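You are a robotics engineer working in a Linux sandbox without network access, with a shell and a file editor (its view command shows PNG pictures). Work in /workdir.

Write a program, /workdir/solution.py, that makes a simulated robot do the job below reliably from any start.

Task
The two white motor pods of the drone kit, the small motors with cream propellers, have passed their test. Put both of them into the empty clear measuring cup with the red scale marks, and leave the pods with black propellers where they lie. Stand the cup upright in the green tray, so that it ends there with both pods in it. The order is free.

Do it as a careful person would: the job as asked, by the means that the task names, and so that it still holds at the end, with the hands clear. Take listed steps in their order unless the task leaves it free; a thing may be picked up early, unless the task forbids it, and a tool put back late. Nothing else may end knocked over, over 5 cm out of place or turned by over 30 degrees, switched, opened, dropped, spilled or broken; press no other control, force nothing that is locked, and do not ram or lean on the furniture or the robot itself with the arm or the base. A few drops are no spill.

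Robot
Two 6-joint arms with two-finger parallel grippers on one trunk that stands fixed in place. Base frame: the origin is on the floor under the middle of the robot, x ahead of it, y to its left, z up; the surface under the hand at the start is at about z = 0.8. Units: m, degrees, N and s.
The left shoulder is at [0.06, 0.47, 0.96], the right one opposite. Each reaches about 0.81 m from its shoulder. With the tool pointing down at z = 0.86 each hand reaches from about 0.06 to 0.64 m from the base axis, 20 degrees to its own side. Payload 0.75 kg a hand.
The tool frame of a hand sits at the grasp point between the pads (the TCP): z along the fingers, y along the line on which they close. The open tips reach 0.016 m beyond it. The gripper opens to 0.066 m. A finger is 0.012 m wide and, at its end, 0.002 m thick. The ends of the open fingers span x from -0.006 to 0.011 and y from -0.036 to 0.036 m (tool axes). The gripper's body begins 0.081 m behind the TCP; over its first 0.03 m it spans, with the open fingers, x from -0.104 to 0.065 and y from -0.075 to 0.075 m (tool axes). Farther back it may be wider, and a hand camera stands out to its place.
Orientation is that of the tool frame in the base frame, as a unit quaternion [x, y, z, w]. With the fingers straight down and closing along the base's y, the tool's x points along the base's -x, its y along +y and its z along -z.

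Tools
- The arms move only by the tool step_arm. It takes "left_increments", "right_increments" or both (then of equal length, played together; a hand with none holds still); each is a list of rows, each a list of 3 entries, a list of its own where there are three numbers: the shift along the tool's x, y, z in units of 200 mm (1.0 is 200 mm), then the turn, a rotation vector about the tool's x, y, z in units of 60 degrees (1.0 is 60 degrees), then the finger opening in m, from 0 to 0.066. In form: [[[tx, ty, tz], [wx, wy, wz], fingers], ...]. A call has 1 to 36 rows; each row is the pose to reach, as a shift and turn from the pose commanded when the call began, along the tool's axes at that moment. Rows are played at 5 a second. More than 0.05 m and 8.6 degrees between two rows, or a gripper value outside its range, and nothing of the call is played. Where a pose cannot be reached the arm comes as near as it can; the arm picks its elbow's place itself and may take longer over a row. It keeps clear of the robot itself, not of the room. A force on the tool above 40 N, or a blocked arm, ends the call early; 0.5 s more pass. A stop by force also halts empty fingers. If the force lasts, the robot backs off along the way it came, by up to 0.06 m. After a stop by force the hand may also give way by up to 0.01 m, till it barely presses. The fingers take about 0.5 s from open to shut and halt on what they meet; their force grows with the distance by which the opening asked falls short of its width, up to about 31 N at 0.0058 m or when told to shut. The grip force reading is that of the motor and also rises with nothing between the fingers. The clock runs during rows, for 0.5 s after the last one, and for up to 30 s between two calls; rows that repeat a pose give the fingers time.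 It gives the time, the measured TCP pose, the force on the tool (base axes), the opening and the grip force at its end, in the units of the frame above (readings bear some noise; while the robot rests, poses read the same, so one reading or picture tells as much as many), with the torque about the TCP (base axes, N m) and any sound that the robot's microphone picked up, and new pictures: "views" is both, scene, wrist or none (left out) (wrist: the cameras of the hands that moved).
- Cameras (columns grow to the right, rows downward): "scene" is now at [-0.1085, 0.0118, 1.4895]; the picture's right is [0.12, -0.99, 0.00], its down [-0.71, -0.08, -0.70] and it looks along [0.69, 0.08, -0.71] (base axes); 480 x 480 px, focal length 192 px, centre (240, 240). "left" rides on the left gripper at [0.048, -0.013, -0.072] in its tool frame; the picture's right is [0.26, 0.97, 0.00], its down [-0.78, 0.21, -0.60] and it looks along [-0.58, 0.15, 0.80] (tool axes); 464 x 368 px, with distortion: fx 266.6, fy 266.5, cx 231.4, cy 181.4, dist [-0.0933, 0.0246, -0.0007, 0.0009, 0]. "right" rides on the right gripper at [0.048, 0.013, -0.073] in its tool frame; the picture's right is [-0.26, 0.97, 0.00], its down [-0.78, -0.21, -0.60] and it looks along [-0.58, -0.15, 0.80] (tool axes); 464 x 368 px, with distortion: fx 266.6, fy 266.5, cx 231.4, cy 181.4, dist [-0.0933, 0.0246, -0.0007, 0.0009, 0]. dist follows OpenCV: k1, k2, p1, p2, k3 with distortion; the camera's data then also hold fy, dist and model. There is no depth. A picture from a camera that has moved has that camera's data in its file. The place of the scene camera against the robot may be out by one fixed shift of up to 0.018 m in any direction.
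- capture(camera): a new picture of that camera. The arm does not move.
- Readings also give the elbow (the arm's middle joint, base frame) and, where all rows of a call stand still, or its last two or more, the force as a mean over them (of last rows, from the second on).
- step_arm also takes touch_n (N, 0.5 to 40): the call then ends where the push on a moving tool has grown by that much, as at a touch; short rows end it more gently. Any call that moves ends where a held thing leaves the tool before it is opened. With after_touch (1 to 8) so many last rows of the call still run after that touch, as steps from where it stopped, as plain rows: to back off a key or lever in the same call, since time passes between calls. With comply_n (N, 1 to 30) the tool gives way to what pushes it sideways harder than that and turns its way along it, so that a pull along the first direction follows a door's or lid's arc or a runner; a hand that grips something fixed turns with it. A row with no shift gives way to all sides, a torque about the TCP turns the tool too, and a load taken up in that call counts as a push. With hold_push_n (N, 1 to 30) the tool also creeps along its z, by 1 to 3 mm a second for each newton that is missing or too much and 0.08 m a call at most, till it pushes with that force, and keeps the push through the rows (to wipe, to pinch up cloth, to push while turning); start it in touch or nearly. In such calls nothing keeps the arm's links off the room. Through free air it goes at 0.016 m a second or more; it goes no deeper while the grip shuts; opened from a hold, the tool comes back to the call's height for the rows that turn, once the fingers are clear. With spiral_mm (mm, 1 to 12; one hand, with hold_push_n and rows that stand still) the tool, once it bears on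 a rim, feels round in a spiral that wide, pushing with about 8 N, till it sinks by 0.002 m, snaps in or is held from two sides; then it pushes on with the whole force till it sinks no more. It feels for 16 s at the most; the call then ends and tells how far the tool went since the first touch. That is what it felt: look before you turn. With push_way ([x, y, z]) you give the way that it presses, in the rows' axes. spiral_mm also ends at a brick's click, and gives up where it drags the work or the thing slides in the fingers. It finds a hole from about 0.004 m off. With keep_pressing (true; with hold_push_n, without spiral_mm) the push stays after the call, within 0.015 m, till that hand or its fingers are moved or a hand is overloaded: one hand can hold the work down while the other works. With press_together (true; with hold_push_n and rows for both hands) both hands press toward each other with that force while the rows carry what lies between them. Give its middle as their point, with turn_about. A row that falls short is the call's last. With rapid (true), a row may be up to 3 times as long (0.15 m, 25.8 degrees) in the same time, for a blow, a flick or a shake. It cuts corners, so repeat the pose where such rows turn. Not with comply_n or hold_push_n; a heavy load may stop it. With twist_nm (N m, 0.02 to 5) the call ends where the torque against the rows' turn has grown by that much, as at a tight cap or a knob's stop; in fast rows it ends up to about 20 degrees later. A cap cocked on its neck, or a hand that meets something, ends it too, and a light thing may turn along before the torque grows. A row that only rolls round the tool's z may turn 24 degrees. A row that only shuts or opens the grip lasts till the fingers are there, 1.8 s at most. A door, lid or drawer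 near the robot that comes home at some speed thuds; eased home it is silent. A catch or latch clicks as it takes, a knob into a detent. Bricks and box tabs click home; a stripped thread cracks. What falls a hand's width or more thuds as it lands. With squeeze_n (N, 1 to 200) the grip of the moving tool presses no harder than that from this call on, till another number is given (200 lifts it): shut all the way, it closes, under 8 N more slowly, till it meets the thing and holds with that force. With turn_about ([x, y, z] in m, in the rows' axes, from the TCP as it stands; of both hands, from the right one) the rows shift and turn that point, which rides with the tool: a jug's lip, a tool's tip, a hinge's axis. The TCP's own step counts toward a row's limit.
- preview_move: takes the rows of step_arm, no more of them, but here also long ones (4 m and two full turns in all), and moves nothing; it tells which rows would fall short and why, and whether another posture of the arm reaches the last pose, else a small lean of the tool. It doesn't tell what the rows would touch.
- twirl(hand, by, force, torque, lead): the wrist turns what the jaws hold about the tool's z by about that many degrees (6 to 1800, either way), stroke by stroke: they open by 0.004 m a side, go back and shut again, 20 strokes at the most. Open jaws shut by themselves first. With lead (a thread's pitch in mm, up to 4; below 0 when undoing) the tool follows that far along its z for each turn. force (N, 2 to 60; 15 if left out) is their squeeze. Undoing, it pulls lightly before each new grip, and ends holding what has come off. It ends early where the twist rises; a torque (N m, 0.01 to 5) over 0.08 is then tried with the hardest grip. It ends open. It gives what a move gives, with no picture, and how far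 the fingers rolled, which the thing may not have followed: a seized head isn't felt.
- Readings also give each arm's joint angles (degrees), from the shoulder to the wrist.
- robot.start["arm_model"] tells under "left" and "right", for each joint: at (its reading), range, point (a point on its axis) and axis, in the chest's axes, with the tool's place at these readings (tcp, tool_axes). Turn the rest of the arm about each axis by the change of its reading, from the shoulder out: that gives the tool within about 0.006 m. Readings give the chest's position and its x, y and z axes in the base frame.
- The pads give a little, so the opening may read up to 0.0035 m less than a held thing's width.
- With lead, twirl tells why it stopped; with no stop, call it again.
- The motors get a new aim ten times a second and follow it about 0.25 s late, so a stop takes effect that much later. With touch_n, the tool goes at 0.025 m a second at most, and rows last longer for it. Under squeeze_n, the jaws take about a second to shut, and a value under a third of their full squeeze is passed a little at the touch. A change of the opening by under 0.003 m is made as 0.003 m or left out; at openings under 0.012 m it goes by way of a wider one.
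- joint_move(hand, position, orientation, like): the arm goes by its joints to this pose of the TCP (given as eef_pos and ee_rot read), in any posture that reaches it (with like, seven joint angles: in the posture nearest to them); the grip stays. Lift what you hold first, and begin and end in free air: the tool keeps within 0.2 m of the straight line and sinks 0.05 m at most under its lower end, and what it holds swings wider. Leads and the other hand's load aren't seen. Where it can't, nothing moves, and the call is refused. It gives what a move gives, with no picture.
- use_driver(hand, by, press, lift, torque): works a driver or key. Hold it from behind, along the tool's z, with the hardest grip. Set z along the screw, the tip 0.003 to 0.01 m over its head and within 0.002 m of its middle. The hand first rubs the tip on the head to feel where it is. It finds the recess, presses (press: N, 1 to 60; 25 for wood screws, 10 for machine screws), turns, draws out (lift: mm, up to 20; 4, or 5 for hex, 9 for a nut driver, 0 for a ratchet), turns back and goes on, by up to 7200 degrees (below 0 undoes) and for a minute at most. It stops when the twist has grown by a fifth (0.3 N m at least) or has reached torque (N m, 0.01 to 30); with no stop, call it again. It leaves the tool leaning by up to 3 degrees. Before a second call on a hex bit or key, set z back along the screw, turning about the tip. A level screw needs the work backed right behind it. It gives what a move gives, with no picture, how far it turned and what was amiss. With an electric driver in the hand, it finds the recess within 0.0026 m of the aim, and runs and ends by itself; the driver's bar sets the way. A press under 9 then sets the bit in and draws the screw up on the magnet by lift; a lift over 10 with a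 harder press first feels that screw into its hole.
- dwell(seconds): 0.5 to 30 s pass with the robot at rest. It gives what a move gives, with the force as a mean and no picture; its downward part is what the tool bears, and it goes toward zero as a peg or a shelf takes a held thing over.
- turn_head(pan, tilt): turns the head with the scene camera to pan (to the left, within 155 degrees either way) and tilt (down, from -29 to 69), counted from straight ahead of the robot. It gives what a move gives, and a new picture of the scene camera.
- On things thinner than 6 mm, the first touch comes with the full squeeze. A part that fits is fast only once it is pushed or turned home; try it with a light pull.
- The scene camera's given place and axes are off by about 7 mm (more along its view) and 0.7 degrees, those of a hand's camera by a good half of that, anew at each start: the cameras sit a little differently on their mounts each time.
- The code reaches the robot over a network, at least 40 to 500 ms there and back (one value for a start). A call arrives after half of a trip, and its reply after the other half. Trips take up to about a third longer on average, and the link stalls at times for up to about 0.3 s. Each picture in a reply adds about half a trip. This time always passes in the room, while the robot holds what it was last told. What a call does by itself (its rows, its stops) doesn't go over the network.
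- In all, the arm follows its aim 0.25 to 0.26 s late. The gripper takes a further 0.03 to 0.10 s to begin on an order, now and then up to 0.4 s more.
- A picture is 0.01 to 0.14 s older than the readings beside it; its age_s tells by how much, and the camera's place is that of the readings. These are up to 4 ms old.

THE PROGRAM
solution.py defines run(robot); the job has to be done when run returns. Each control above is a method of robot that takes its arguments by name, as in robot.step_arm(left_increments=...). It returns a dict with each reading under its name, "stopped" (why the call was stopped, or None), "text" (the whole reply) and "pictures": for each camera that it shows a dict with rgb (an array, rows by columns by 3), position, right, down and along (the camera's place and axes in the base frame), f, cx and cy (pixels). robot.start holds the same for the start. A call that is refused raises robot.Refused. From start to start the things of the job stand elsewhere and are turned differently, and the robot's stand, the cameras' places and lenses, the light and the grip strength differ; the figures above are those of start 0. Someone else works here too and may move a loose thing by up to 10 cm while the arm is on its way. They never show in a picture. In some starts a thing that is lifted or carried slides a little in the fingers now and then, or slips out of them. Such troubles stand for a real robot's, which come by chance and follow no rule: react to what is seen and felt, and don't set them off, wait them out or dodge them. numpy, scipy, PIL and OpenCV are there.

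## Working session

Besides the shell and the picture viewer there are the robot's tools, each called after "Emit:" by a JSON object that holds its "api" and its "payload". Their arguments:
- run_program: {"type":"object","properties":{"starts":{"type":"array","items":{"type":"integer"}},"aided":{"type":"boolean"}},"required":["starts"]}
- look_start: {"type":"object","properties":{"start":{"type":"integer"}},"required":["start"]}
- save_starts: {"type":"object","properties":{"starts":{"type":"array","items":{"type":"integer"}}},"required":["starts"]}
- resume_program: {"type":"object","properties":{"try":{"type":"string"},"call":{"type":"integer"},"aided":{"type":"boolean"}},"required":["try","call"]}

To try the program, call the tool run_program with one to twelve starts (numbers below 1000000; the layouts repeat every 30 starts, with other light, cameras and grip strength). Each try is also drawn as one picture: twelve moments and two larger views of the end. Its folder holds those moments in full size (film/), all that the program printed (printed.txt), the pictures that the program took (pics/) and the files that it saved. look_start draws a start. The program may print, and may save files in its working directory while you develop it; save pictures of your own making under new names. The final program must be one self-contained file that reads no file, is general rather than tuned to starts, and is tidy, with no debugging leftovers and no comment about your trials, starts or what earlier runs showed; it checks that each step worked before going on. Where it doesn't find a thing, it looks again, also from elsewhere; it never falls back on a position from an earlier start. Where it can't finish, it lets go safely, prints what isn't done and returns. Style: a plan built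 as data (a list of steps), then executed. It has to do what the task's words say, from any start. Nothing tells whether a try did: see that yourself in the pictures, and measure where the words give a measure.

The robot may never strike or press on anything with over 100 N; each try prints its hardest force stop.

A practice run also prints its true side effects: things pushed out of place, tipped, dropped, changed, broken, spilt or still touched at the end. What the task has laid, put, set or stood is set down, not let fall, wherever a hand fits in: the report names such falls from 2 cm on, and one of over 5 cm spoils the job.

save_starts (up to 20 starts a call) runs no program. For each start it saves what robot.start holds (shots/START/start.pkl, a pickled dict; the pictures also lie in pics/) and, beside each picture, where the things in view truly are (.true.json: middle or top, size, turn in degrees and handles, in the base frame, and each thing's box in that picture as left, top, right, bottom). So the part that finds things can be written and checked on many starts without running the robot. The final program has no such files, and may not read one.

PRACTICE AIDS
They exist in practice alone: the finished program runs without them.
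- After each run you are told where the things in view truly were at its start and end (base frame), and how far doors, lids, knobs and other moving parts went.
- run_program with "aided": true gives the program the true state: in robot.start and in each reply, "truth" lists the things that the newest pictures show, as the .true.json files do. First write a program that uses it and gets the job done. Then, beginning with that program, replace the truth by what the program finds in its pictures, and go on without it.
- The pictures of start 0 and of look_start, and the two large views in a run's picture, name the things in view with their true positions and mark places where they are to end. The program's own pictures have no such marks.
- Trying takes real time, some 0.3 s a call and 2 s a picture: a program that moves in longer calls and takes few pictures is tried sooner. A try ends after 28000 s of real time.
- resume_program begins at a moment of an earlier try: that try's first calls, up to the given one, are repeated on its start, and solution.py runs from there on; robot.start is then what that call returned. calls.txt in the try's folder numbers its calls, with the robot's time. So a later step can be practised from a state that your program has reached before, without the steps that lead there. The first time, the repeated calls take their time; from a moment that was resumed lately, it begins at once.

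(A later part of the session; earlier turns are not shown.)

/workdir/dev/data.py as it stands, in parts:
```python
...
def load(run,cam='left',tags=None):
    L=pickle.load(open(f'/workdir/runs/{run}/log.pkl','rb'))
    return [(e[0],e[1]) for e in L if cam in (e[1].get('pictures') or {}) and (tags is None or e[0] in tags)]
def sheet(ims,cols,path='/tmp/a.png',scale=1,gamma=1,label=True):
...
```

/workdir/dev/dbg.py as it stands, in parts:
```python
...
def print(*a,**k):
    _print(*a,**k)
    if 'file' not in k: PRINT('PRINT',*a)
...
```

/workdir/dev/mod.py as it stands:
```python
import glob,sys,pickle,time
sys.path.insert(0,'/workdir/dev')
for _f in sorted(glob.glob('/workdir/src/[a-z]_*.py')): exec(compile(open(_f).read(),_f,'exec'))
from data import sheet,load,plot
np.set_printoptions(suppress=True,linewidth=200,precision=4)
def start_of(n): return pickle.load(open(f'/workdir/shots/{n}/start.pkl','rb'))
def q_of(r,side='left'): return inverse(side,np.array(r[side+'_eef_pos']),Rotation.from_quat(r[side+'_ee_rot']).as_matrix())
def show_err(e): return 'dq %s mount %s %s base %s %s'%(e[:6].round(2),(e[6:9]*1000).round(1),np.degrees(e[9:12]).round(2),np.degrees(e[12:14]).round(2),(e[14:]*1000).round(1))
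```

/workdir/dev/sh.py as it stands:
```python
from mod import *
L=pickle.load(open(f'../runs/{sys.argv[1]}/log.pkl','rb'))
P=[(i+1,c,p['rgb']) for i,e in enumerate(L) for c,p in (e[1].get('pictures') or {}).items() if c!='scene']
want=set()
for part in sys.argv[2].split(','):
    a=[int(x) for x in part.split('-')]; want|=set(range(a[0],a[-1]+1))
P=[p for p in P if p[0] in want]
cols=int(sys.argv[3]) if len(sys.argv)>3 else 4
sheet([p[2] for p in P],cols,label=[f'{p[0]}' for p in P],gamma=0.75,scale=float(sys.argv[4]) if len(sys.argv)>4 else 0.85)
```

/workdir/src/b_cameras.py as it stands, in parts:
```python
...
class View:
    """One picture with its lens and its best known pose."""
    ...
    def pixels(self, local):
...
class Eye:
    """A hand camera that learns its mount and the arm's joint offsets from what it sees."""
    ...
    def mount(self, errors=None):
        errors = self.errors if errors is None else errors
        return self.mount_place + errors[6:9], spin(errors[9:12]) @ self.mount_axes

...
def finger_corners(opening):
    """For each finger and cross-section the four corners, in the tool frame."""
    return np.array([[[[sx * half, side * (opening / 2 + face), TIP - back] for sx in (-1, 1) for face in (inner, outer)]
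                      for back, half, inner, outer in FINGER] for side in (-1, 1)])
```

Emit:
{"api": "run_program", "payload": {"starts": [41,45,33,42,43,44], "aided": true}}

```text
start 41: the program ran to its end; ended at 525 s after 237 calls; force stops 0; side effects: none; picture: runs/018_start41/film.png
truly, at the start (base frame, m): white clockwise motor pod middle [0.654, 0.069, 0.82], turned 2.0 degrees; measuring cup middle [0.227, 0.045, 0.84], turned 178.0 degrees; white clockwise motor pod middle [0.578, 0.002, 0.816], turned -63.0 degrees; green pass tray top [0.388, -0.19, 0.803], turned -97.0 degrees; pass tray middle [0.388, -0.19, 0.811], turned -97.0 degrees; arm card middle [0.497, 0.134, 0.804], turned 177.0 degrees; zip bag middle [0.508, 0.018, 0.803], its own corners [[0.462, 0.05, 0.804], [0.458, -0.008, 0.805], [0.552, -0.014, 0.802], [0.556, 0.044, 0.805]], 100% lying open; charging lead middle [0.507, 0.02, 0.801]; USB plug middle [0.518, 0.024, 0.803], turned -124.0 degrees; guide cover middle [0.56, 0.141, 0.803], turned to -0.0 degrees (shut 0.0, open 178.0); build guide middle [0.56, 0.141, 0.802], turned -86.0 degrees; arm card middle [0.532, -0.124, 0.801], turned -88.0 degrees; hub power key middle [0.523, 0.323, 0.806], slid to -0.0 (shut 0.0, open 0.002); arm card middle [0.591, 0.131, 0.806], turned 180.0 degrees; black anticlockwise motor pod middle [0.589, 0.066, 0.821], turned 87.0 degrees; arm card middle [0.597, 0.142, 0.804], turned -180.0 degrees
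truly, at the end (base frame, m): white clockwise motor pod middle [0.389, -0.192, 0.874], turned 169.0 degrees; measuring cup middle [0.388, -0.192, 0.844], turned -162.0 degrees; white clockwise motor pod middle [0.386, -0.186, 0.865], turned -152.0 degrees; green pass tray top [0.388, -0.19, 0.803], turned -97.0 degrees; flight hub middle [0.55, 0.35, 0.809], turned -90.0 degrees; guide cover middle [0.56, 0.141, 0.803], turned to -0.0 degrees (shut 0.0, open 178.0); arm card middle [0.597, 0.142, 0.804], turned -180.0 degrees; arm card middle [0.591, 0.131, 0.806], turned 180.0 degrees; arm card middle [0.497, 0.134, 0.804], turned 177.0 degrees; mixing pot middle [0.7, 0.2, 0.82], turned -90.0 degrees; charger mode slider middle [0.602, -0.466, 0.838], slid to 0.0 (shut 0.0, open 0.032); flight cell middle [0.518, -0.446, 0.804], turned -7.0 degrees; flight cell middle [0.51, -0.502, 0.804], turned 6.0 degrees; throttle dial middle [0.6, -0.32, 0.852], turned to 0.0 degrees (shut 0.0, open 120.0); propeller middle [0.401, -0.212, 0.885], turned to -14.8 degrees (shut 0.0, open 360.0); charger start key middle [0.603, -0.536, 0.833], slid to -0.0 (shut 0.0, open 0.002)
truly, parts that move: guide cover turns from 0 (shut) to 178 (open) degrees: -0 at the start, -0 to -0 on the way, -0 at the end; hub power key slides from 0 (shut) to 2 (open) mm: -0 at the start, -0 to -0 on the way, -0 at the end; throttle dial turns from 0 (shut) to 120 (open) degrees: 0 at the start, 0 to 0 on the way, 0 at the end; charger start key slides from 0 (shut) to 2 (open) mm: -0 at the start, -0 to -0 on the way, -0 at the end; propeller turns from 0 (shut) to 360 (open) degrees: 1.3 at the start, -14.8 to 10.5 on the way, -14.8 at the end; test key slides from 0 (shut) to 2 (open) mm: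 -0 at the start, -0 to -0 on the way, -0 at the end; charger mode slider slides from 0 (shut) to 32 (open) mm: 0 at the start, 0 to 0 on the way, 0 at the end; thrust stand switch turns from 0 (shut) to 24 (open) degrees: 0 at the start, 0 to 0 on the way, 0 at the end
Trying to put it into the cup: the cup may have been moved.
Both white pods are in the cup, and the cup stands in the tray.

start 45: the program ran to its end; ended at 471 s after 225 calls; force stops 0; side effects: none; picture: runs/018_start45/film.png
truly, at the start (base frame, m): measuring cup middle [0.397, -0.015, 0.84], turned -100.0 degrees; green pass tray top [0.356, -0.193, 0.803], turned -28.0 degrees; pass tray middle [0.356, -0.193, 0.811], turned -28.0 degrees; torn arm card middle [0.515, 0.678, 0.801], turned -96.0 degrees; arm card middle [0.532, -0.074, 0.801], turned -88.0 degrees; throttle dial middle [0.6, -0.27, 0.852], turned to 0.0 degrees (shut 0.0, open 120.0); micro plug middle [0.478, 0.056, 0.802], turned -93.0 degrees; remote throttle middle [0.642, 0.602, 0.836], slid to 0.0 (shut 0.0, open 0.036); zip bag middle [0.508, 0.068, 0.803], its own corners [[0.462, 0.1, 0.804], [0.458, 0.042, 0.805], [0.552, 0.036, 0.802], [0.556, 0.094, 0.805]], 100% lying open; thrust stand middle [0.63, -0.23, 0.846], turned -90.0 degrees; charging lead middle [0.507, 0.07, 0.801]; remote power key middle [0.643, 0.548, 0.831], slid to -0.0 (shut 0.0, open 0.002); thrust stand switch middle [0.666, -0.182, 0.841], turned to 0.0 degrees (shut 0.0, open 24.0); reject tray middle [0.64, 0.85, 0.811], turned -90.0 degrees; bench remote middle [0.679, 0.56, 0.814], turned -90.0 degrees
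truly, at the end (base frame, m): white clockwise motor pod middle [0.357, -0.2, 0.872], turned -150.0 degrees; measuring cup middle [0.357, -0.195, 0.844], turned -117.0 degrees; white clockwise motor pod middle [0.357, -0.189, 0.865], turned -171.0 degrees; green pass tray top [0.356, -0.193, 0.803], turned -28.0 degrees; flight hub middle [0.55, 0.4, 0.809], turned -90.0 degrees; guide cover middle [0.56, 0.191, 0.803], turned to -0.0 degrees (shut 0.0, open 178.0); build guide middle [0.56, 0.191, 0.802], turned -86.0 degrees; arm card middle [0.591, 0.181, 0.806], turned 180.0 degrees; arm card middle [0.497, 0.184, 0.804], turned 177.0 degrees; mixing pot middle [0.7, 0.25, 0.82], turned -90.0 degrees; propeller middle [0.601, 0.134, 0.806], turned to 1.3 degrees (shut 0.0, open 360.0); black anticlockwise motor pod middle [0.589, 0.116, 0.821], turned 87.0 degrees; flight cell middle [0.51, -0.452, 0.804], turned 6.0 degrees; charger mode slider middle [0.602, -0.416, 0.838], slid to 0.0 (shut 0.0, open 0.032); flight cell middle [0.518, -0.396, 0.804], turned -7.0 degrees; flight cell middle [0.518, -0.508, 0.804], turned 19.0 degrees
truly, parts that move: throttle dial turns from 0 (shut) to 120 (open) degrees: 0 at the start, 0 to 0 on the way, 0 at the end; remote throttle slides from 0 (shut) to 36 (open) mm: 0 at the start, 0 to 0 on the way, 0 at the end; remote power key slides from 0 (shut) to 2 (open) mm: -0 at the start, -0 to -0 on the way, -0 at the end; thrust stand switch turns from 0 (shut) to 24 (open) degrees: 0 at the start, 0 to 0 on the way, 0 at the end; charger mode slider slides from 0 (shut) to 32 (open) mm: 0 at the start, 0 to 0 on the way, 0 at the end; hub power key slides from 0 (shut) to 2 (open) mm: -0 at the start, -0 to -0 on the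 way, -0 at the end; guide cover turns from 0 (shut) to 178 (open) degrees: -0 at the start, -0 to -0 on the way, -0 at the end; propeller turns from 0 (shut) to 360 (open) degrees: 1.3 at the start, 1.3 to 1.3 on the way, 1.3 at the end
Both white pods are in the cup, and the cup stands in the tray.

start 33: the program ran to its end; ended at 1616 s after 632 calls; force stops 0; side effects: none; picture: runs/018_start33/film.png
truly, at the start (base frame, m): white clockwise motor pod middle [0.654, 0.169, 0.82], turned 2.0 degrees; measuring cup middle [0.241, 0.231, 0.84], turned 80.0 degrees; white clockwise motor pod middle [0.578, 0.102, 0.816], turned -63.0 degrees; green pass tray top [0.403, -0.12, 0.803], turned 46.0 degrees; pass tray middle [0.403, -0.12, 0.811], turned 46.0 degrees; arm card middle [0.532, -0.025, 0.801], turned -88.0 degrees; zip bag middle [0.508, 0.118, 0.803], its own corners [[0.462, 0.15, 0.804], [0.458, 0.092, 0.805], [0.552, 0.086, 0.802], [0.556, 0.144, 0.805]], 100% lying open; charging lead middle [0.507, 0.12, 0.801]; USB plug middle [0.518, 0.124, 0.803], turned -124.0 degrees; arm card middle [0.497, 0.234, 0.804], turned 177.0 degrees; propeller middle [0.586, 0.123, 0.821], turned to 0.0 degrees (shut 0.0, open 360.0); guide cover middle [0.56, 0.24, 0.803], turned to -0.0 degrees (shut 0.0, open 178.0); build guide middle [0.56, 0.24, 0.802], turned -86.0 degrees; drone canopy middle [0.618, 0.061, 0.809], turned -90.0 degrees; hub power key middle [0.523, 0.423, 0.806], slid to -0.0 (shut 0.0, open 0.002); parts list middle [0.565, 0.239, 0.8], its own corners [[0.487, 0.287, 0.8], [0.494, 0.18, 0.8], [0.644, 0.19, 0.8], [0.636, 0.298, 0.8]], 100% lying open
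truly, at the end (base frame, m): white clockwise motor pod middle [0.23, 0.222, 0.897], turned -64.0 degrees; measuring cup middle [0.241, 0.231, 0.84], turned 80.0 degrees; white clockwise motor pod middle [0.251, 0.235, 0.86], turned -43.0 degrees; green pass tray top [0.403, -0.12, 0.803], turned 46.0 degrees; propeller middle [0.239, 0.24, 0.881], turned to 13.7 degrees (shut 0.0, open 360.0); propeller middle [0.237, 0.243, 0.877], turned to -51.5 degrees (shut 0.0, open 360.0); charger start key middle [0.603, -0.436, 0.833], slid to -0.0 (shut 0.0, open 0.002); charger mode slider middle [0.602, -0.366, 0.838], slid to 0.0 (shut 0.0, open 0.032); arm card middle [0.497, 0.234, 0.804], turned 177.0 degrees; cell charger middle [0.64, -0.4, 0.817], turned -90.0 degrees; flight cell middle [0.518, -0.458, 0.804], turned 19.0 degrees; flight cell middle [0.51, -0.402, 0.804], turned 6.0 degrees; flight cell middle [0.51, -0.514, 0.804], turned 32.0 degrees; zip bag middle [0.508, 0.118, 0.803], its own corners [[0.462, 0.15, 0.804], [0.458, 0.092, 0.805], [0.552, 0.086, 0.804], [0.556, 0.144, 0.806]], 100% lying open; guide cover middle [0.56, 0.24, 0.803], turned to -0.0 degrees (shut 0.0, open 178.0); throttle dial middle [0.6, -0.22, 0.852], turned to 0.0 degrees (shut 0.0, open 120.0)
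truly, parts that move: propeller turns from 0 (shut) to 360 (open) degrees: 0 at the start, -51.5 to 5.7 on the way, -51.5 at the end; guide cover turns from 0 (shut) to 178 (open) degrees: -0 at the start, -0 to -0 on the way, -0 at the end; hub power key slides from 0 (shut) to 2 (open) mm: -0 at the start, -0 to -0 on the way, -0 at the end; charger start key slides from 0 (shut) to 2 (open) mm: -0 at the start, -0 to -0 on the way, -0 at the end; throttle dial turns from 0 (shut) to 120 (open) degrees: 0 at the start, 0 to 0 on the way, 0 at the end; bench scale tare button slides from 0 (shut) to 2 (open) mm: -0 at the start, -0 to -0 on the way, -0 at the end; bottom third parts cabinet drawer slides from 0 (shut) to 125 (open) mm: 0 at the start, 0 to 0 on the way, 0 at the end; bottom right parts cabinet drawer slides from 0 (shut) to 125 (open) mm: 0 at the start, 0 to 0 on the way, 0 at the end
Trying to put it into the cup as well: the cup may have been moved.
Trying to put it into the cup as well: something slipped out of the fingers.
Trying to find both white pods: a white pod is not to be seen.
Trying to find both white pods: a white pod is not to be seen.
Trying to find both white pods: a white pod is not to be seen.
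Not done: find both white pods; pick up a white pod; put it into the cup; pick up the other white pod; put it into the cup as well; find the green tray; take hold of the cup; stand the cup in the tray

start 42: the program ran to its end; ended at 690 s after 286 calls; force stops 0; side effects: none; picture: runs/018_start42/film.png
truly, at the start (base frame, m): white clockwise motor pod middle [0.654, 0.069, 0.82], turned 2.0 degrees; measuring cup middle [0.248, 0.001, 0.84], turned 136.0 degrees; white clockwise motor pod middle [0.578, 0.002, 0.816], turned -63.0 degrees; green pass tray top [0.347, -0.128, 0.803], turned -59.0 degrees; pass tray middle [0.347, -0.128, 0.811], turned -59.0 degrees; arm card middle [0.497, 0.134, 0.804], turned 177.0 degrees; zip bag middle [0.508, 0.018, 0.803], its own corners [[0.462, 0.05, 0.804], [0.458, -0.008, 0.805], [0.552, -0.014, 0.802], [0.556, 0.044, 0.805]], 100% lying open; charging lead middle [0.507, 0.02, 0.801]; USB plug middle [0.518, 0.024, 0.803], turned -124.0 degrees; guide cover middle [0.56, 0.141, 0.803], turned to -0.0 degrees (shut 0.0, open 178.0); build guide middle [0.56, 0.141, 0.802], turned -86.0 degrees; parts list middle [0.565, 0.139, 0.8], its own corners [[0.487, 0.188, 0.8], [0.494, 0.08, 0.8], [0.644, 0.091, 0.8], [0.636, 0.198, 0.8]], 100% lying open; hub power key middle [0.523, 0.323, 0.806], slid to -0.0 (shut 0.0, open 0.002); arm card middle [0.591, 0.131, 0.806], turned 180.0 degrees; black anticlockwise motor pod middle [0.589, 0.066, 0.821], turned 87.0 degrees; arm card middle [0.597, 0.142, 0.804], turned -180.0 degrees
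truly, at the end (base frame, m): white clockwise motor pod middle [0.351, -0.119, 0.872], turned 167.0 degrees; measuring cup middle [0.344, -0.13, 0.844], turned 102.0 degrees; white clockwise motor pod middle [0.341, -0.134, 0.865], turned 141.0 degrees; green pass tray top [0.347, -0.128, 0.803], turned -59.0 degrees; flight hub middle [0.55, 0.35, 0.809], turned -90.0 degrees; guide cover middle [0.56, 0.141, 0.803], turned to -0.0 degrees (shut 0.0, open 178.0); build guide middle [0.56, 0.141, 0.802], turned -86.0 degrees; arm card middle [0.597, 0.142, 0.804], turned -180.0 degrees; mixing pot middle [0.7, 0.2, 0.82], turned -90.0 degrees; arm card middle [0.591, 0.131, 0.806], turned 180.0 degrees; arm card middle [0.497, 0.134, 0.804], turned 177.0 degrees; test key middle [0.75, 0.28, 0.829], slid to -0.0 (shut 0.0, open 0.002); charger mode slider middle [0.602, -0.466, 0.838], slid to 0.0 (shut 0.0, open 0.032); flight cell middle [0.518, -0.446, 0.804], turned -7.0 degrees; throttle dial middle [0.6, -0.32, 0.852], turned to 0.0 degrees (shut 0.0, open 120.0); flight cell middle [0.51, -0.502, 0.804], turned 6.0 degrees
truly, parts that move: guide cover turns from 0 (shut) to 178 (open) degrees: -0 at the start, -0 to -0 on the way, -0 at the end; hub power key slides from 0 (shut) to 2 (open) mm: -0 at the start, -0 to -0 on the way, -0 at the end; throttle dial turns from 0 (shut) to 120 (open) degrees: 0 at the start, 0 to 0 on the way, 0 at the end; charger start key slides from 0 (shut) to 2 (open) mm: -0 at the start, -0 to -0 on the way, -0 at the end; propeller turns from 0 (shut) to 360 (open) degrees: 1.3 at the start, 0 to 32.7 on the way, 1.3 at the end; test key slides from 0 (shut) to 2 (open) mm: -0 at the start, -0 to -0 on the way, -0 at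 the end; charger mode slider slides from 0 (shut) to 32 (open) mm: 0 at the start, 0 to 0 on the way, 0 at the end; thrust stand switch turns from 0 (shut) to 24 (open) degrees: 0 at the start, 0 to 0 on the way, 0 at the end
Trying to put it into the cup: the cup may have been moved.
Trying to put it into the cup as well: the cup may have been moved.
Both white pods are in the cup, and the cup stands in the tray.

start 43: the program ran to its end; ended at 410 s after 197 calls; force stops 0; side effects: none; picture: runs/018_start43/film.png
truly, at the start (base frame, m): white clockwise motor pod middle [0.654, 0.119, 0.82], turned 2.0 degrees; measuring cup middle [0.232, 0.078, 0.84], turned 0.0 degrees; white clockwise motor pod middle [0.578, 0.052, 0.816], turned -63.0 degrees; green pass tray top [0.425, -0.144, 0.803], turned 121.0 degrees; pass tray middle [0.425, -0.144, 0.811], turned 121.0 degrees; torn arm card middle [0.515, 0.678, 0.801], turned -96.0 degrees; arm card middle [0.532, -0.074, 0.801], turned -88.0 degrees; zip bag middle [0.508, 0.068, 0.803], its own corners [[0.462, 0.1, 0.804], [0.458, 0.042, 0.805], [0.552, 0.036, 0.802], [0.556, 0.094, 0.805]], 100% lying open; charging lead middle [0.507, 0.07, 0.801]; throttle dial middle [0.6, -0.27, 0.852], turned to 0.0 degrees (shut 0.0, open 120.0); remote throttle middle [0.642, 0.602, 0.836], slid to 0.0 (shut 0.0, open 0.036); reject tray middle [0.64, 0.85, 0.811], turned -90.0 degrees; drone canopy middle [0.618, 0.011, 0.809], turned -90.0 degrees; arm card middle [0.497, 0.184, 0.804], turned 177.0 degrees; thrust stand middle [0.63, -0.23, 0.846], turned -90.0 degrees
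truly, at the end (base frame, m): white clockwise motor pod middle [0.428, -0.146, 0.875], turned -77.0 degrees; measuring cup middle [0.427, -0.146, 0.844], turned 30.0 degrees; white clockwise motor pod middle [0.422, -0.15, 0.865], turned -49.0 degrees; green pass tray top [0.425, -0.144, 0.803], turned 121.0 degrees; guide cover middle [0.56, 0.191, 0.803], turned to -0.0 degrees (shut 0.0, open 178.0); flight hub middle [0.55, 0.4, 0.809], turned -90.0 degrees; build guide middle [0.56, 0.191, 0.802], turned -86.0 degrees; arm card middle [0.597, 0.192, 0.804], turned -180.0 degrees; arm card middle [0.591, 0.181, 0.806], turned 180.0 degrees; arm card middle [0.497, 0.184, 0.804], turned 177.0 degrees; charger mode slider middle [0.602, -0.416, 0.838], slid to 0.0 (shut 0.0, open 0.032); flight cell middle [0.51, -0.452, 0.804], turned 6.0 degrees; mixing pot middle [0.7, 0.25, 0.82], turned -90.0 degrees; charger start key middle [0.603, -0.486, 0.833], slid to -0.0 (shut 0.0, open 0.002); flight cell middle [0.518, -0.396, 0.804], turned -7.0 degrees; flight cell middle [0.518, -0.508, 0.804], turned 19.0 degrees
truly, parts that move: throttle dial turns from 0 (shut) to 120 (open) degrees: 0 at the start, 0 to 0 on the way, 0 at the end; remote throttle slides from 0 (shut) to 36 (open) mm: 0 at the start, 0 to 0 on the way, 0 at the end; thrust stand switch turns from 0 (shut) to 24 (open) degrees: 0 at the start, 0 to 0 on the way, 0 at the end; guide cover turns from 0 (shut) to 178 (open) degrees: -0 at the start, -0 to -0 on the way, -0 at the end; propeller turns from 0 (shut) to 360 (open) degrees: 1.3 at the start, 1.3 to 1.3 on the way, 1.3 at the end; propeller turns from 0 (shut) to 360 (open) degrees: 0 at the start, 0 to 0 on the way, 0 at the end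; charger mode slider slides from 0 (shut) to 32 (open) mm: 0 at the start, 0 to 0 on the way, 0 at the end; hub power key slides from 0 (shut) to 2 (open) mm: -0 at the start, -0 to -0 on the way, -0 at the end
Both white pods are in the cup, and the cup stands in the tray.

start 44: the program ran to its end; ended at 441 s after 201 calls; force stops 0; side effects: none; picture: runs/018_start44/film.png
truly, at the start (base frame, m): white clockwise motor pod middle [0.704, 0.169, 0.82], turned 2.0 degrees; measuring cup middle [0.443, 0.131, 0.84], turned -124.0 degrees; white clockwise motor pod middle [0.628, 0.102, 0.816], turned -63.0 degrees; green pass tray top [0.306, 0.015, 0.803], turned -145.0 degrees; pass tray middle [0.306, 0.015, 0.811], turned -145.0 degrees; micro plug middle [0.528, 0.106, 0.802], turned -93.0 degrees; arm card middle [0.547, 0.234, 0.804], turned 177.0 degrees; zip bag middle [0.558, 0.118, 0.803], its own corners [[0.512, 0.15, 0.804], [0.508, 0.092, 0.805], [0.602, 0.086, 0.802], [0.606, 0.144, 0.805]], 100% lying open; charging lead middle [0.557, 0.12, 0.801]; USB plug middle [0.568, 0.124, 0.803], turned -124.0 degrees; arm card middle [0.582, -0.025, 0.801], turned -88.0 degrees; guide cover middle [0.61, 0.24, 0.803], turned to -0.0 degrees (shut 0.0, open 178.0); build guide middle [0.61, 0.24, 0.802], turned -86.0 degrees; propeller middle [0.636, 0.123, 0.821], turned to 0.0 degrees (shut 0.0, open 360.0); black anticlockwise motor pod middle [0.639, 0.166, 0.821], turned 87.0 degrees; arm card middle [0.641, 0.231, 0.806], turned 180.0 degrees
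truly, at the end (base frame, m): white clockwise motor pod middle [0.307, 0.018, 0.873], turned -113.0 degrees; measuring cup middle [0.308, 0.014, 0.844], turned -124.0 degrees; white clockwise motor pod middle [0.303, 0.011, 0.865], turned -51.0 degrees; green pass tray top [0.306, 0.015, 0.803], turned -145.0 degrees; arm card middle [0.547, 0.234, 0.804], turned 177.0 degrees; guide cover middle [0.61, 0.24, 0.803], turned to -0.0 degrees (shut 0.0, open 178.0); arm card middle [0.641, 0.231, 0.806], turned 180.0 degrees; arm card middle [0.647, 0.242, 0.804], turned -180.0 degrees; black anticlockwise motor pod middle [0.639, 0.166, 0.821], turned 87.0 degrees; flight cell middle [0.56, -0.402, 0.804], turned 6.0 degrees; flight cell middle [0.568, -0.458, 0.804], turned 19.0 degrees; charger start key middle [0.653, -0.436, 0.833], slid to -0.0 (shut 0.0, open 0.002); charger mode slider middle [0.652, -0.366, 0.838], slid to 0.0 (shut 0.0, open 0.032); flight cell middle [0.56, -0.514, 0.804], turned 32.0 degrees; USB plug middle [0.568, 0.124, 0.803], turned -124.0 degrees; flight cell middle [0.568, -0.346, 0.804], turned -7.0 degrees
truly, parts that move: guide cover turns from 0 (shut) to 178 (open) degrees: -0 at the start, -0 to -0 on the way, -0 at the end; propeller turns from 0 (shut) to 360 (open) degrees: 0 at the start, 0 to 17.3 on the way, 1.3 at the end; charger mode slider slides from 0 (shut) to 32 (open) mm: 0 at the start, 0 to 0 on the way, 0 at the end; throttle dial turns from 0 (shut) to 120 (open) degrees: 0 at the start, 0 to 0 on the way, 0 at the end; propeller turns from 0 (shut) to 360 (open) degrees: 1.3 at the start, 1.3 to 1.3 on the way, 1.3 at the end; propeller turns from 0 (shut) to 360 (open) degrees: 0 at the start, 0 to 0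 on the way, 0 at the end; hub power key slides from 0 (shut) to 2 (open) mm: -0 at the start, -0 to -0 on the way, -0 at the end; charger start key slides from 0 (shut) to 2 (open) mm: -0 at the start, -0 to -0 on the way, -0 at the end
Both white pods are in the cup, and the cup stands in the tray.
```

```bash
cd /workdir/runs; grep -v "hub err" 018_start33/out.txt | cut -c1-200 | sed -n '28,90p'; for r in 018*; do echo $r $(grep -E " confirm " $r/out.txt | awk '{printf "%s:%.2f/%.2f ",$1,$4,$5}'); grep -E "STOPPED|SHORT|SOUND" $r/out.txt | cut -c1-200; done
```

```text
      TRUE cup [0.241, 0.231, 0.84] 0 [[413.0, -62.0, 20.0], [1.0, 0.0, 61.0]]
90 t208 STEP pick up the other white pod
98 t227 ready <W hub [0.6479 0.1826 0.8015] z [-0.02  1.   -0.06] b 56 s 0.27> shift 0.001218 0.3697
105 t241 shut 0.0025
      TRUE cup [0.241, 0.231, 0.84] 0 [[414.0, -63.0, 22.0], [1.0, 0.0, 61.0]]
108 t247 held <W hub [0.6478 0.1858 0.9095] z [-0.02  1.   -0.08] b 56 s 0.12> was <W hub [0.6468 0.1863 0.9093] z [-0.    1.   -0.09] b 56 s 0.00>
108 t247 STEP put it into the cup as well
110 t253 held <W hub [0.2193 0.1342 0.9284] z [-0.36  0.93 -0.07] b 56 s 0.27> was <W hub [0.2191 0.134  0.9277] z [-0.36  0.93 -0.1 ] b 56 s 0.00>
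110 t253 confirm 1.342 0.9059
113 t260 held <W hub [0.2476 0.2444 0.9296] z [-0.03  0.6   0.8 ] b 56 s 0.22 mid [  9.  -7. 123.] com [  3.   2. 117.] up [ 0.55 -0.25  0.8 ]> was <W hub [0.2506 0.2446 0.9309] z [-0.09  0.51  0.85] 
121 t274 held <W hub [0.2544 0.247  0.9023] z [0.04 0.59 0.81] b 56 s 0.12 mid [13. -5. 95.] com [ 8.  5. 89.] up [ 0.54 -0.24  0.81]> was <W hub [0.2526 0.2471 0.9027] z [0.   0.59 0.81] b 56 s 0.00 
121 t274 confirm 1.213 0.5998
   ## moved 122 measuring cup [0.241, 0.231, 0.84] [0.244, 0.235, 0.843] 7
123 t277 release <W hub [0.2554 0.2458 0.8921] z [0.04 0.59 0.81] b 56 s 0.00 mid [14. -6. 85.] com [ 9.  3. 79.] up [ 0.55 -0.23  0.81]> 
      TRUE cup [0.244, 0.235, 0.843] 7 [[15.0, -7.0, 87.0], [3.0, 3.0, 61.0]]
   ## moved 124 measuring cup [0.244, 0.235, 0.843] [0.241, 0.231, 0.84] 0
126 t285 STEP find the cup and see what is in it
137 t313 cup [0.2461 0.2297 0.8   ] 0.7394 lately [0.2459 0.229  0.8   ] 0.6563
137 t313 contents 
      <W hub [0.2503 0.2463 0.8851] z [-0.1   0.62  0.78] b 66 s 0.38 mid [13. -5. 79.] com [ 7.  4. 73.] up [ 0.58 -0.23  0.78]>
      <W hub [0.2415 0.2413 0.8812] z [-0.01 -0.17  0.99] b -54 s 0.30 mid [ 6.  4. 61.] com [-2. 12. 63.] up [-0.11  0.12  0.99]>
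      TRUE cup [0.241, 0.231, 0.84] 0 [[13.0, -7.0, 80.0], [4.0, 5.0, 60.0]]
137 t313 STEP pick up the other white pod
143 t330 ready <W hub [0.2441 0.2458 0.8833] z [-0.11  0.61  0.79] b 66 s 0.36 mid [ 8. -4. 77.] com [ 2.  3. 71.] up [ 0.56 -0.26  0.79]> shift 0.001402 0.2688
146 t338 shut 0.0025
      TRUE cup [0.241, 0.231, 0.84] 0 [[13.0, -7.0, 81.0], [4.0, 5.0, 60.0]]
149 t343 held <W hub [0.2576 0.2525 0.9403] z [-0.09  0.64  0.77] b 66 s 0.52 mid [ 20.   1. 135.] com [ 15.   9. 128.] up [ 0.6  -0.24  0.77]> was <W hub [0.2584 0.2527 0.9415] z [-0.1   0.61  0.78] 
149 t343 STEP put it into the cup as well
152 t352 held <W hub [0.3287 0.2531 0.9531] z [-0.99 -0.09 -0.12] b 66 s 0.41> was <W hub [0.3276 0.2567 0.952 ] z [-0.99 -0.1  -0.12] b 66 s 0.00>
152 t352 confirm 1.364 0.8778
156 t362 held <W hub [0.265  0.2165 0.932 ] z [ 0.21 -0.39  0.9 ] b 66 s 0.30 mid [  3.   1. 121.] com [ 13.  -5. 117.] up [ 0.39 -0.22  0.9 ]> was <W hub [0.2656 0.2171 0.9322] z [ 0.22 -0.41  0.89] 
162 t372 held <W hub [0.2676 0.2201 0.9017] z [ 0.32 -0.38  0.87] b 66 s 0.34 mid [ 3.  2. 92.] com [13. -2. 87.] up [ 0.44 -0.22  0.87]> was <W hub [0.2647 0.2195 0.9029] z [ 0.31 -0.36  0.88] b 66 s
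162 t372 confirm 0.3455 0.2736
PRINT Trying to put it into the cup as well: the cup may have been moved.
162 t372 STEP find the cup and see what is in it
176 t410 cup [0.2486 0.2301 0.8   ] 0.6219 lately [0.2479 0.2302 0.8   ] 0.6796
176 t410 contents 
      <W hub [0.2418 0.2412 0.8802] z [-0.02 -0.17  0.98] b -78 s 0.47 mid [ 4.  4. 60.] com [-4. 12. 62.] up [-0.11  0.14  0.98]>
      TRUE cup [0.241, 0.231, 0.84] 0 [[-15.0, -28.0, 177.0], [5.0, 5.0, 60.0]]
176 t410 STEP put it into the cup as well
PRINT Trying to put it into the cup as well: something slipped out of the fingers.
178 t421 STEP find the cup and see what is in it
SOUND 179 heard thud
191 t453 cup [0.2468 0.2296 0.8   ] 0.7163 lately [0.2464 0.2285 0.8   ] 0.5961
191 t453 contents 
      <W hub [0.2431 0.2407 0.8787] z [-0.24 -0.2   0.95] b -82 s 0.32 mid [11.  4. 61.] com [ 3. 13. 62.] up [0.02 0.31 0.95]>
      TRUE cup [0.241, 0.231, 0.84] 0 [[-11.0, -9.0, 97.0], [10.0, 4.0, 60.0]]
202 t481 contents 
      <W hub [0.2429 0.2407 0.8786] z [-0.24 -0.19  0.95] b -84 s 0.32 mid [11.  4. 61.] com [ 3. 12. 62.] up [0.03 0.31 0.95]>
      TRUE cup [0.241, 0.231, 0.84] 0 [[-11.0, -9.0, 97.0], [10.0, 4.0, 60.0]]
212 t507 contents 
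      <W hub [0.2429 0.2406 0.8786] z [-0.24 -0.2   0.95] b -84 s 0.32 mid [11.  4. 61.] com [ 2. 12. 62.] up [0.03 0.31 0.95]>
      TRUE cup [0.241, 0.231, 0.84] 0 [[-11.0, -9.0, 97.0], [10.0, 4.0, 60.0]]
212 t507 STEP find both white pods
225 t546 pods at [0.2356 0.26   0.82  ] 
      <b hub [0.1412 0.3618 0.8579] z [-0.38  0.49  0.79] b 62 s 0.31>
238 t583 pods at [0.2356 0.26   0.82  ] 
      <b hub [0.1391 0.3662 0.8555] z [-0.41  0.49  0.77] b 60 s 0.34>
238 t583 STEP find both white pods
251 t624 pods at [0.2468 0.2296 0.82  ] []
266 t664 pods at [0.2468 0.2296 0.82  ] []
266 t664 STEP find both white pods
PRINT Trying to find both white pods: a white pod is not to be seen.
018_start33 62:0.94/0.94 71:0.94/0.94 110:1.34/0.91 121:1.21/0.60 152:1.36/0.88 162:0.35/0.27
SOUND 179 heard thud
018_start41 66:0.77/0.77 74:0.21/0.21 93:0.81/0.81 103:0.31/0.31 140:1.30/0.83 152:0.95/0.35 184:0.69/0.49 191:1.35/0.66
018_start42 93:0.92/0.92 105:0.26/0.26 120:0.88/0.88 130:0.22/0.22 170:1.21/0.74 182:0.54/0.20 199:1.18/0.71 208:0.48/0.15 237:1.62/0.91 244:1.41/0.90
018_start43 67:0.92/0.92 76:0.90/0.90 110:1.59/0.90 119:1.33/0.92 146:0.64/0.00 153:0.87/0.33
018_start44 65:0.92/0.92 75:0.96/0.96 113:1.40/0.60 124:1.18/0.90 153:1.42/0.90 160:1.20/0.75
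018_start45 91:0.96/0.96 103:0.91/0.91 141:1.58/0.94 153:1.42/0.95 180:1.41/0.91 186:1.23/0.76
```

```bash
cd /workdir/dev; grep -B1 "hub err" ../runs/018_start33/out.txt | grep -oE "^[0-9]+ t[0-9]+ [a-z]+|hub err.*" | paste -sd' ' | sed 's/\] \([0-9]* t\)/]\n\1/g'; tail -1 ../runs/018_start33/out.txt; python - <<'E'
from mod import *
L=pickle.load(open(f'../runs/018_start33/log.pkl','rb'))
for i in range(174,183):
    r=L[i-1][1]
    if 'left_eef_pos' in r: print(i,L[i-1][0],r['t'],q_of(r).round(1),r['left_eef_pos'],r['left_grip_width'],r['left_finger_force'],r['stopped'],len(L[i-1][2].get('left_increments',[])),[t['centre'] for t in r.get('truth',[]) if 'white cl' in t['name']])
E
python sh.py 018_start33 108,110,113,121,123,143,149,156,162,181-191 4 0.8
```

```text
53 t124 ready hub err(tool) [ 1.   2.6 -0. ] axis err [1.2 0.  1.2] q [ 41.  43.  62. -23.  52. -11.]
59 t138 held hub err(tool) [3.2 0.7 1.7] axis err [ 1.5 -0.   0.9] q [ 41.  41.  50. -21.  64. -17.]
62 t146 held hub err(tool) [ 0.2 -1.1  4.4] axis err [ 0.5 -0.  -0.4] q [ 74.  -4. 113. -19.  66.  84.]
66 t154 held hub err(tool) [ 0.7 -1.8  3.5] axis err [ 1.6  0.  -0.2] q [ 89.  21. 118. -57. 100.  55.]
71 t163 held hub err(tool) [ 1.8 -3.2  5. ] axis err [-4.7 -0.3 -6.3] q [ 90.  29. 114. -57. 100.  57.] hub err(tool) [ 1.4 -1.8  4.9] axis err [-7.1 -0.6 -4.7] q [ 90.  31. 114. -56.  98.  58.]
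98 t227 ready hub err(tool) [-2.6  1.7 -2.6] axis err [ 1.2  0.  -0.4] q [ 32.  39.  77. -35.  33.  59.]
108 t247 held hub err(tool) [-2.   1.5 -3.1] axis err [-0.9  0.   0.8] q [ 31.  36.  66. -25.  45.  46.]
110 t253 held hub err(tool) [ 0.8 -1.4  0.3] axis err [ 0.3 -0.  -0.1] q [ 81.   3. 110. -34.  73. 115.]
113 t260 held hub err(tool) [-0.8  0.9  2.7] axis err [-6.2  0.1  2.8] q [ 90.  19. 120. -60. 100.  85.]
121 t274 held hub err(tool) [-0.4  0.9  0.9] axis err [-8.1 -0.   1.6] q [ 91.  22. 124. -62.  95.  90.] hub err(tool) [-1.6  3.2 -1.9] axis err [-17.5  -0.3   6.8] q [ 91.  24. 125. -63.  95.  92.]
143 t330 ready hub err(tool) [-2.3 -0.8  4.5] axis err [ 0.5 -0.  -1.9] q [ 95.  25. 121. -58.  98.  98.]
149 t343 held hub err(tool) [ 0.5 -0.  -0.3] axis err [-0.3  0.  -0.5] q [ 90.  15. 124. -64.  99.  90.]
152 t352 held hub err(tool) [-0.2 -0.5 -1. ] axis err [ 1.2  0.  -1.2] q [ 24. -16. 127.  20.  57. 106.]
156 t362 held hub err(tool) [-2.2 -2.9  1. ] axis err [ 3.5  0.  -4.2] q [  9.  13. 129.  62.  95. 147.]
162 t372 held hub err(tool) [-2.3 -2.8  1.5] axis err [ 3.1  0.  -3.8] q [  7.  19. 132.  65.  93. 143.]
end 632 1615.2 cpu 219.410753512 [-0.0001 -0.0609 -0.3585  1.0586 -1.8097 -0.0172 -0.0079  0.0028  0.0091  0.0011 -0.0004 -0.0001  0.0003  0.0052 -0.0009]
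174 step_arm 406.8 [  85.4  -11.5  130.3  -42.9   84.9 -139.5] [0.2114, 0.2749, 0.9848] 0.0021 33.1 None 22 [[0.243, 0.286, 0.977], [0.246, 0.236, 0.86]]
175 step_arm 409.5 [  98.2   -1.   130.2  -57.9   84.5 -153.7] [0.1932, 0.2137, 0.9774] 0.0021 33.1 None 9 [[0.226, 0.204, 0.977], [0.246, 0.236, 0.86]]
177 step_arm 416.1 [ 73.1 -21.9 129.  -31.2  75.2 -66.1] [0.2226, 0.2787, 0.9998] 0.0021 33.1 None 22 [[0.22, 0.302, 0.968], [0.246, 0.236, 0.86]]
178 step_arm 421.3 [ 46.3 -26.2 128.   -3.4  65.3  26. ] [0.247, 0.29, 0.9997] 0.0 33.6 None 22 [[0.254, 0.253, 0.997], [0.246, 0.236, 0.86]]
179 step_arm 426.9 [ 46.8 -21.2 129.1   7.2  54.9  99.4] [0.2452, 0.2432, 0.9793] 0.0655 0.0 None 22 [[0.23, 0.222, 0.897], [0.251, 0.235, 0.86]]
180 step_arm 430.1 [ 46.8 -18.8 129.8  12.2  49.7 132.3] [0.2466, 0.2241, 0.9701] 0.0655 0.1 None 12 [[0.23, 0.222, 0.897], [0.251, 0.235, 0.86]]
182 step_arm 434.0 [ 71.5  -2.5 116.2 -14.7  66.8 130.2] [0.2063, 0.1796, 0.9478] 0.0655 0.1 None 11 [[0.23, 0.222, 0.897], [0.251, 0.235, 0.86]]
```

View /tmp/a.png

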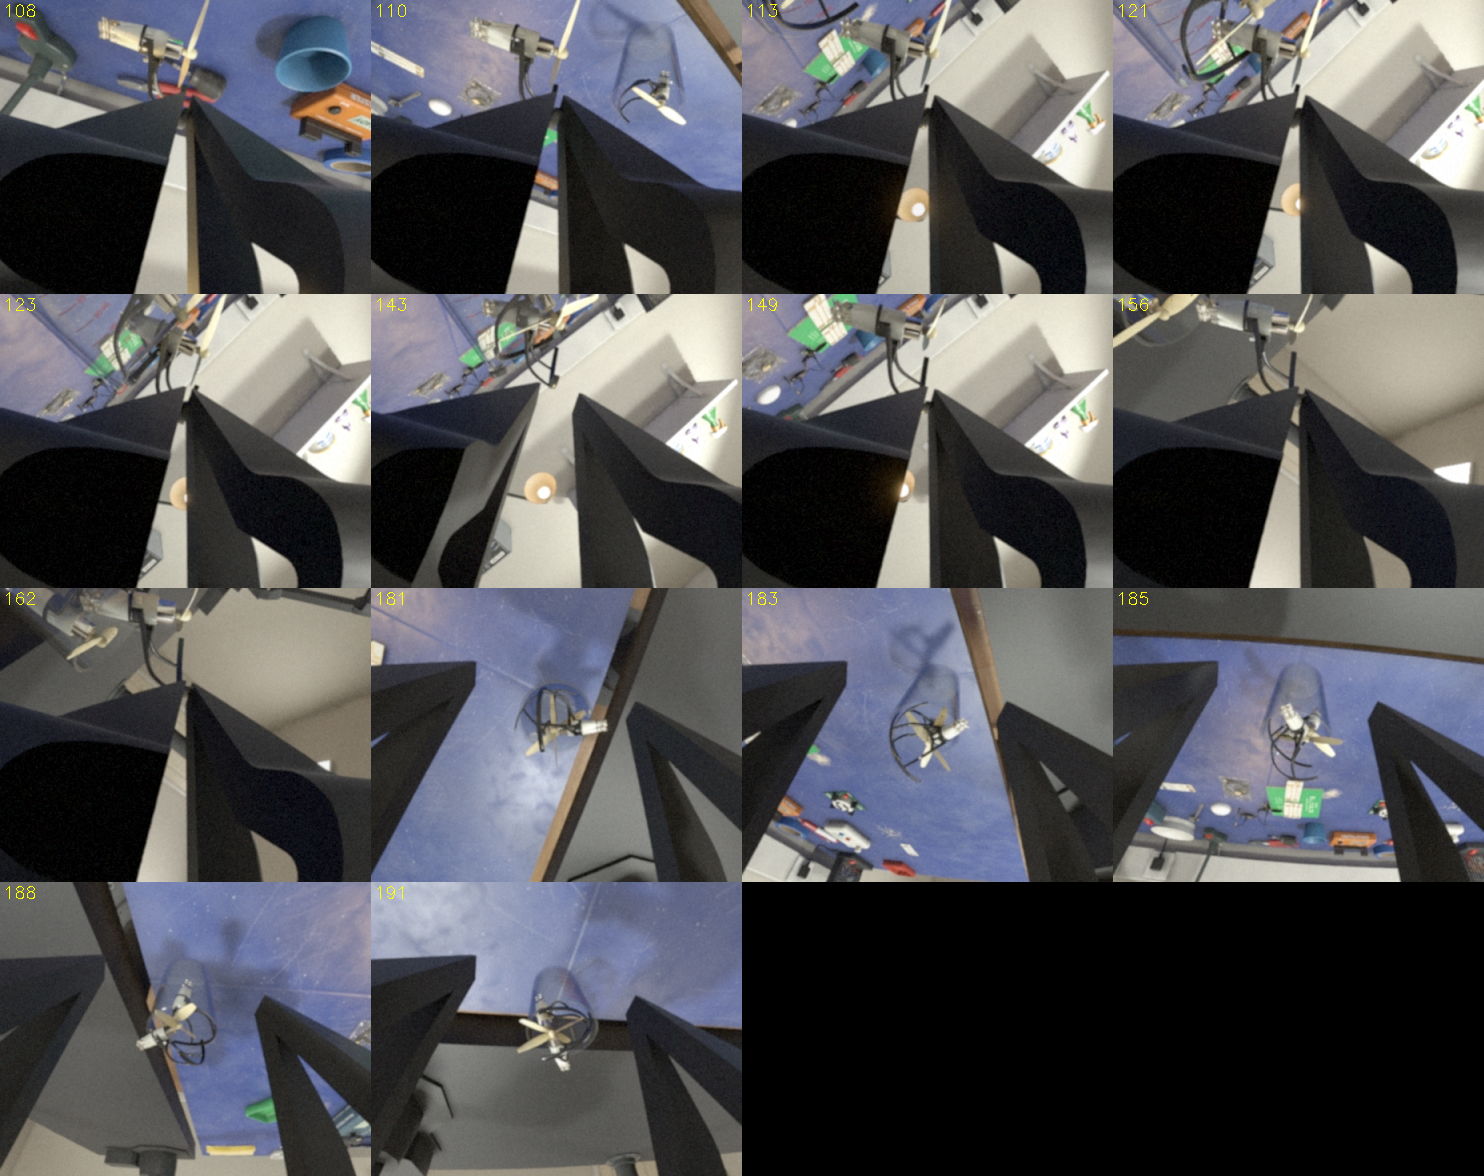

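```bash
cd /workdir/dev; cat > r12.py <<'E'
from rp import *
ims=[];lab=[]
for run in sorted(os.path.basename(p) for p in glob.glob('../runs/01[68]_*')):
    saved=pickle.load(open(f'../runs/{run}/eye.pkl','rb')); L=pickle.load(open(f'../runs/{run}/log.pkl','rb')); st=pickle.load(open(f'../runs/{run}/start.pkl','rb'))
    E=Eye('left',st); E.errors=saved['errors']; print(run,show_err(E.errors))
    P=[e[1]['pictures']['left'] for e in L if e[0]=='capture'][:20]
    med=np.percentile([p['rgb'][...,:3] for p in P],75,0).astype(np.uint8); v=View(P[0])
    crops=[]
    for side in (0,1):
        c=finger_corners(.066)[side][0]; o,m=E.mount(); uv=v.pixels((c-o)@m); o0,m0=E.mount(np.zeros(15)); uv0=v.pixels((c-o0)@m0)
        x0,y0=(uv0.mean(0)-32).round().astype(int); im=cv2.resize(med[y0:y0+64,x0:x0+64],None,fx=5,fy=5,interpolation=cv2.INTER_CUBIC)
        for pts,col in ((uv,(0,255,0)),(uv0,(255,0,0))):
            for u in pts: cv2.circle(im,tuple(((u-[x0,y0]+.5)*5).round().astype(int).tolist()),3,col,-1)
        crops.append(im)
    ims.append(np.hstack(crops)); lab.append(run)
sheet(ims,3,label=lab,gamma=.6,scale=.9)
E
python r12.py
```

```text
016_start0 dq [-0.12 -0.25  0.91 -4.25 -2.02  0.68] mount [-2.4  0.3 -1.3] [-0.21 -0.07 -0.  ] base [ 0.3  -0.07] [0.5]
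016_start34 dq [-0.51  0.74  0.01  4.31 -1.65 -1.36] mount [-0.2 -3.7 -3.3] [-0.59  0.14  0.04] base [-0.16 -0.74] [-0.1]
016_start41 dq [-0.66  0.69  0.21  2.02 -1.63 -2.  ] mount [-2.  -1.   0.9] [ 0.23 -0.04  0.03] base [-0.08 -0.59] [0.9]
016_start46 dq [-0.09 -0.12  0.29 -2.92 -0.35 -2.16] mount [ 3.4  2.  -6.6] [-0.4  -0.04 -0.  ] base [0.11 0.17] [0.2]
018_start33 dq [-0.   -0.06 -0.36  1.06 -1.81 -0.02] mount [-7.9  2.8  9.1] [ 0.06 -0.02 -0.  ] base [0.02 0.3 ] [-0.9]
018_start41 dq [-0.    0.77  0.22  2.05 -1.64 -2.02] mount [-2. -1.  1.] [ 0.22 -0.05  0.03] base [-0.15 -0.64] [0.8]
018_start42 dq [-0.   -0.08  0.46 -1.57  1.13 -0.89] mount [ 4.9  0.5 -2.9] [-0.35 -0.14 -0.01] base [ 0.07 -0.03] [0.1]
018_start43 dq [-0.    0.45 -0.14 -2.   -0.91  0.96] mount [ 0.5  0.4 -0.9] [-0.26 -0.15 -0.01] base [ 0.21 -0.38] [-0.6]
018_start44 dq [-0.   -0.17 -0.57 -5.19 -1.65 -2.18] mount [ 1.6  4.3 -0.2] [-0.   -0.13 -0.02] base [0.19 0.53] [-1.7]
018_start45 dq [-0.    0.22 -0.22  3.51  2.65 -3.01] mount [ 1.4 -1.6  5.8] [ 0.27 -0.4   0.04] base [-0.18  0.  ] [-0.9]
```

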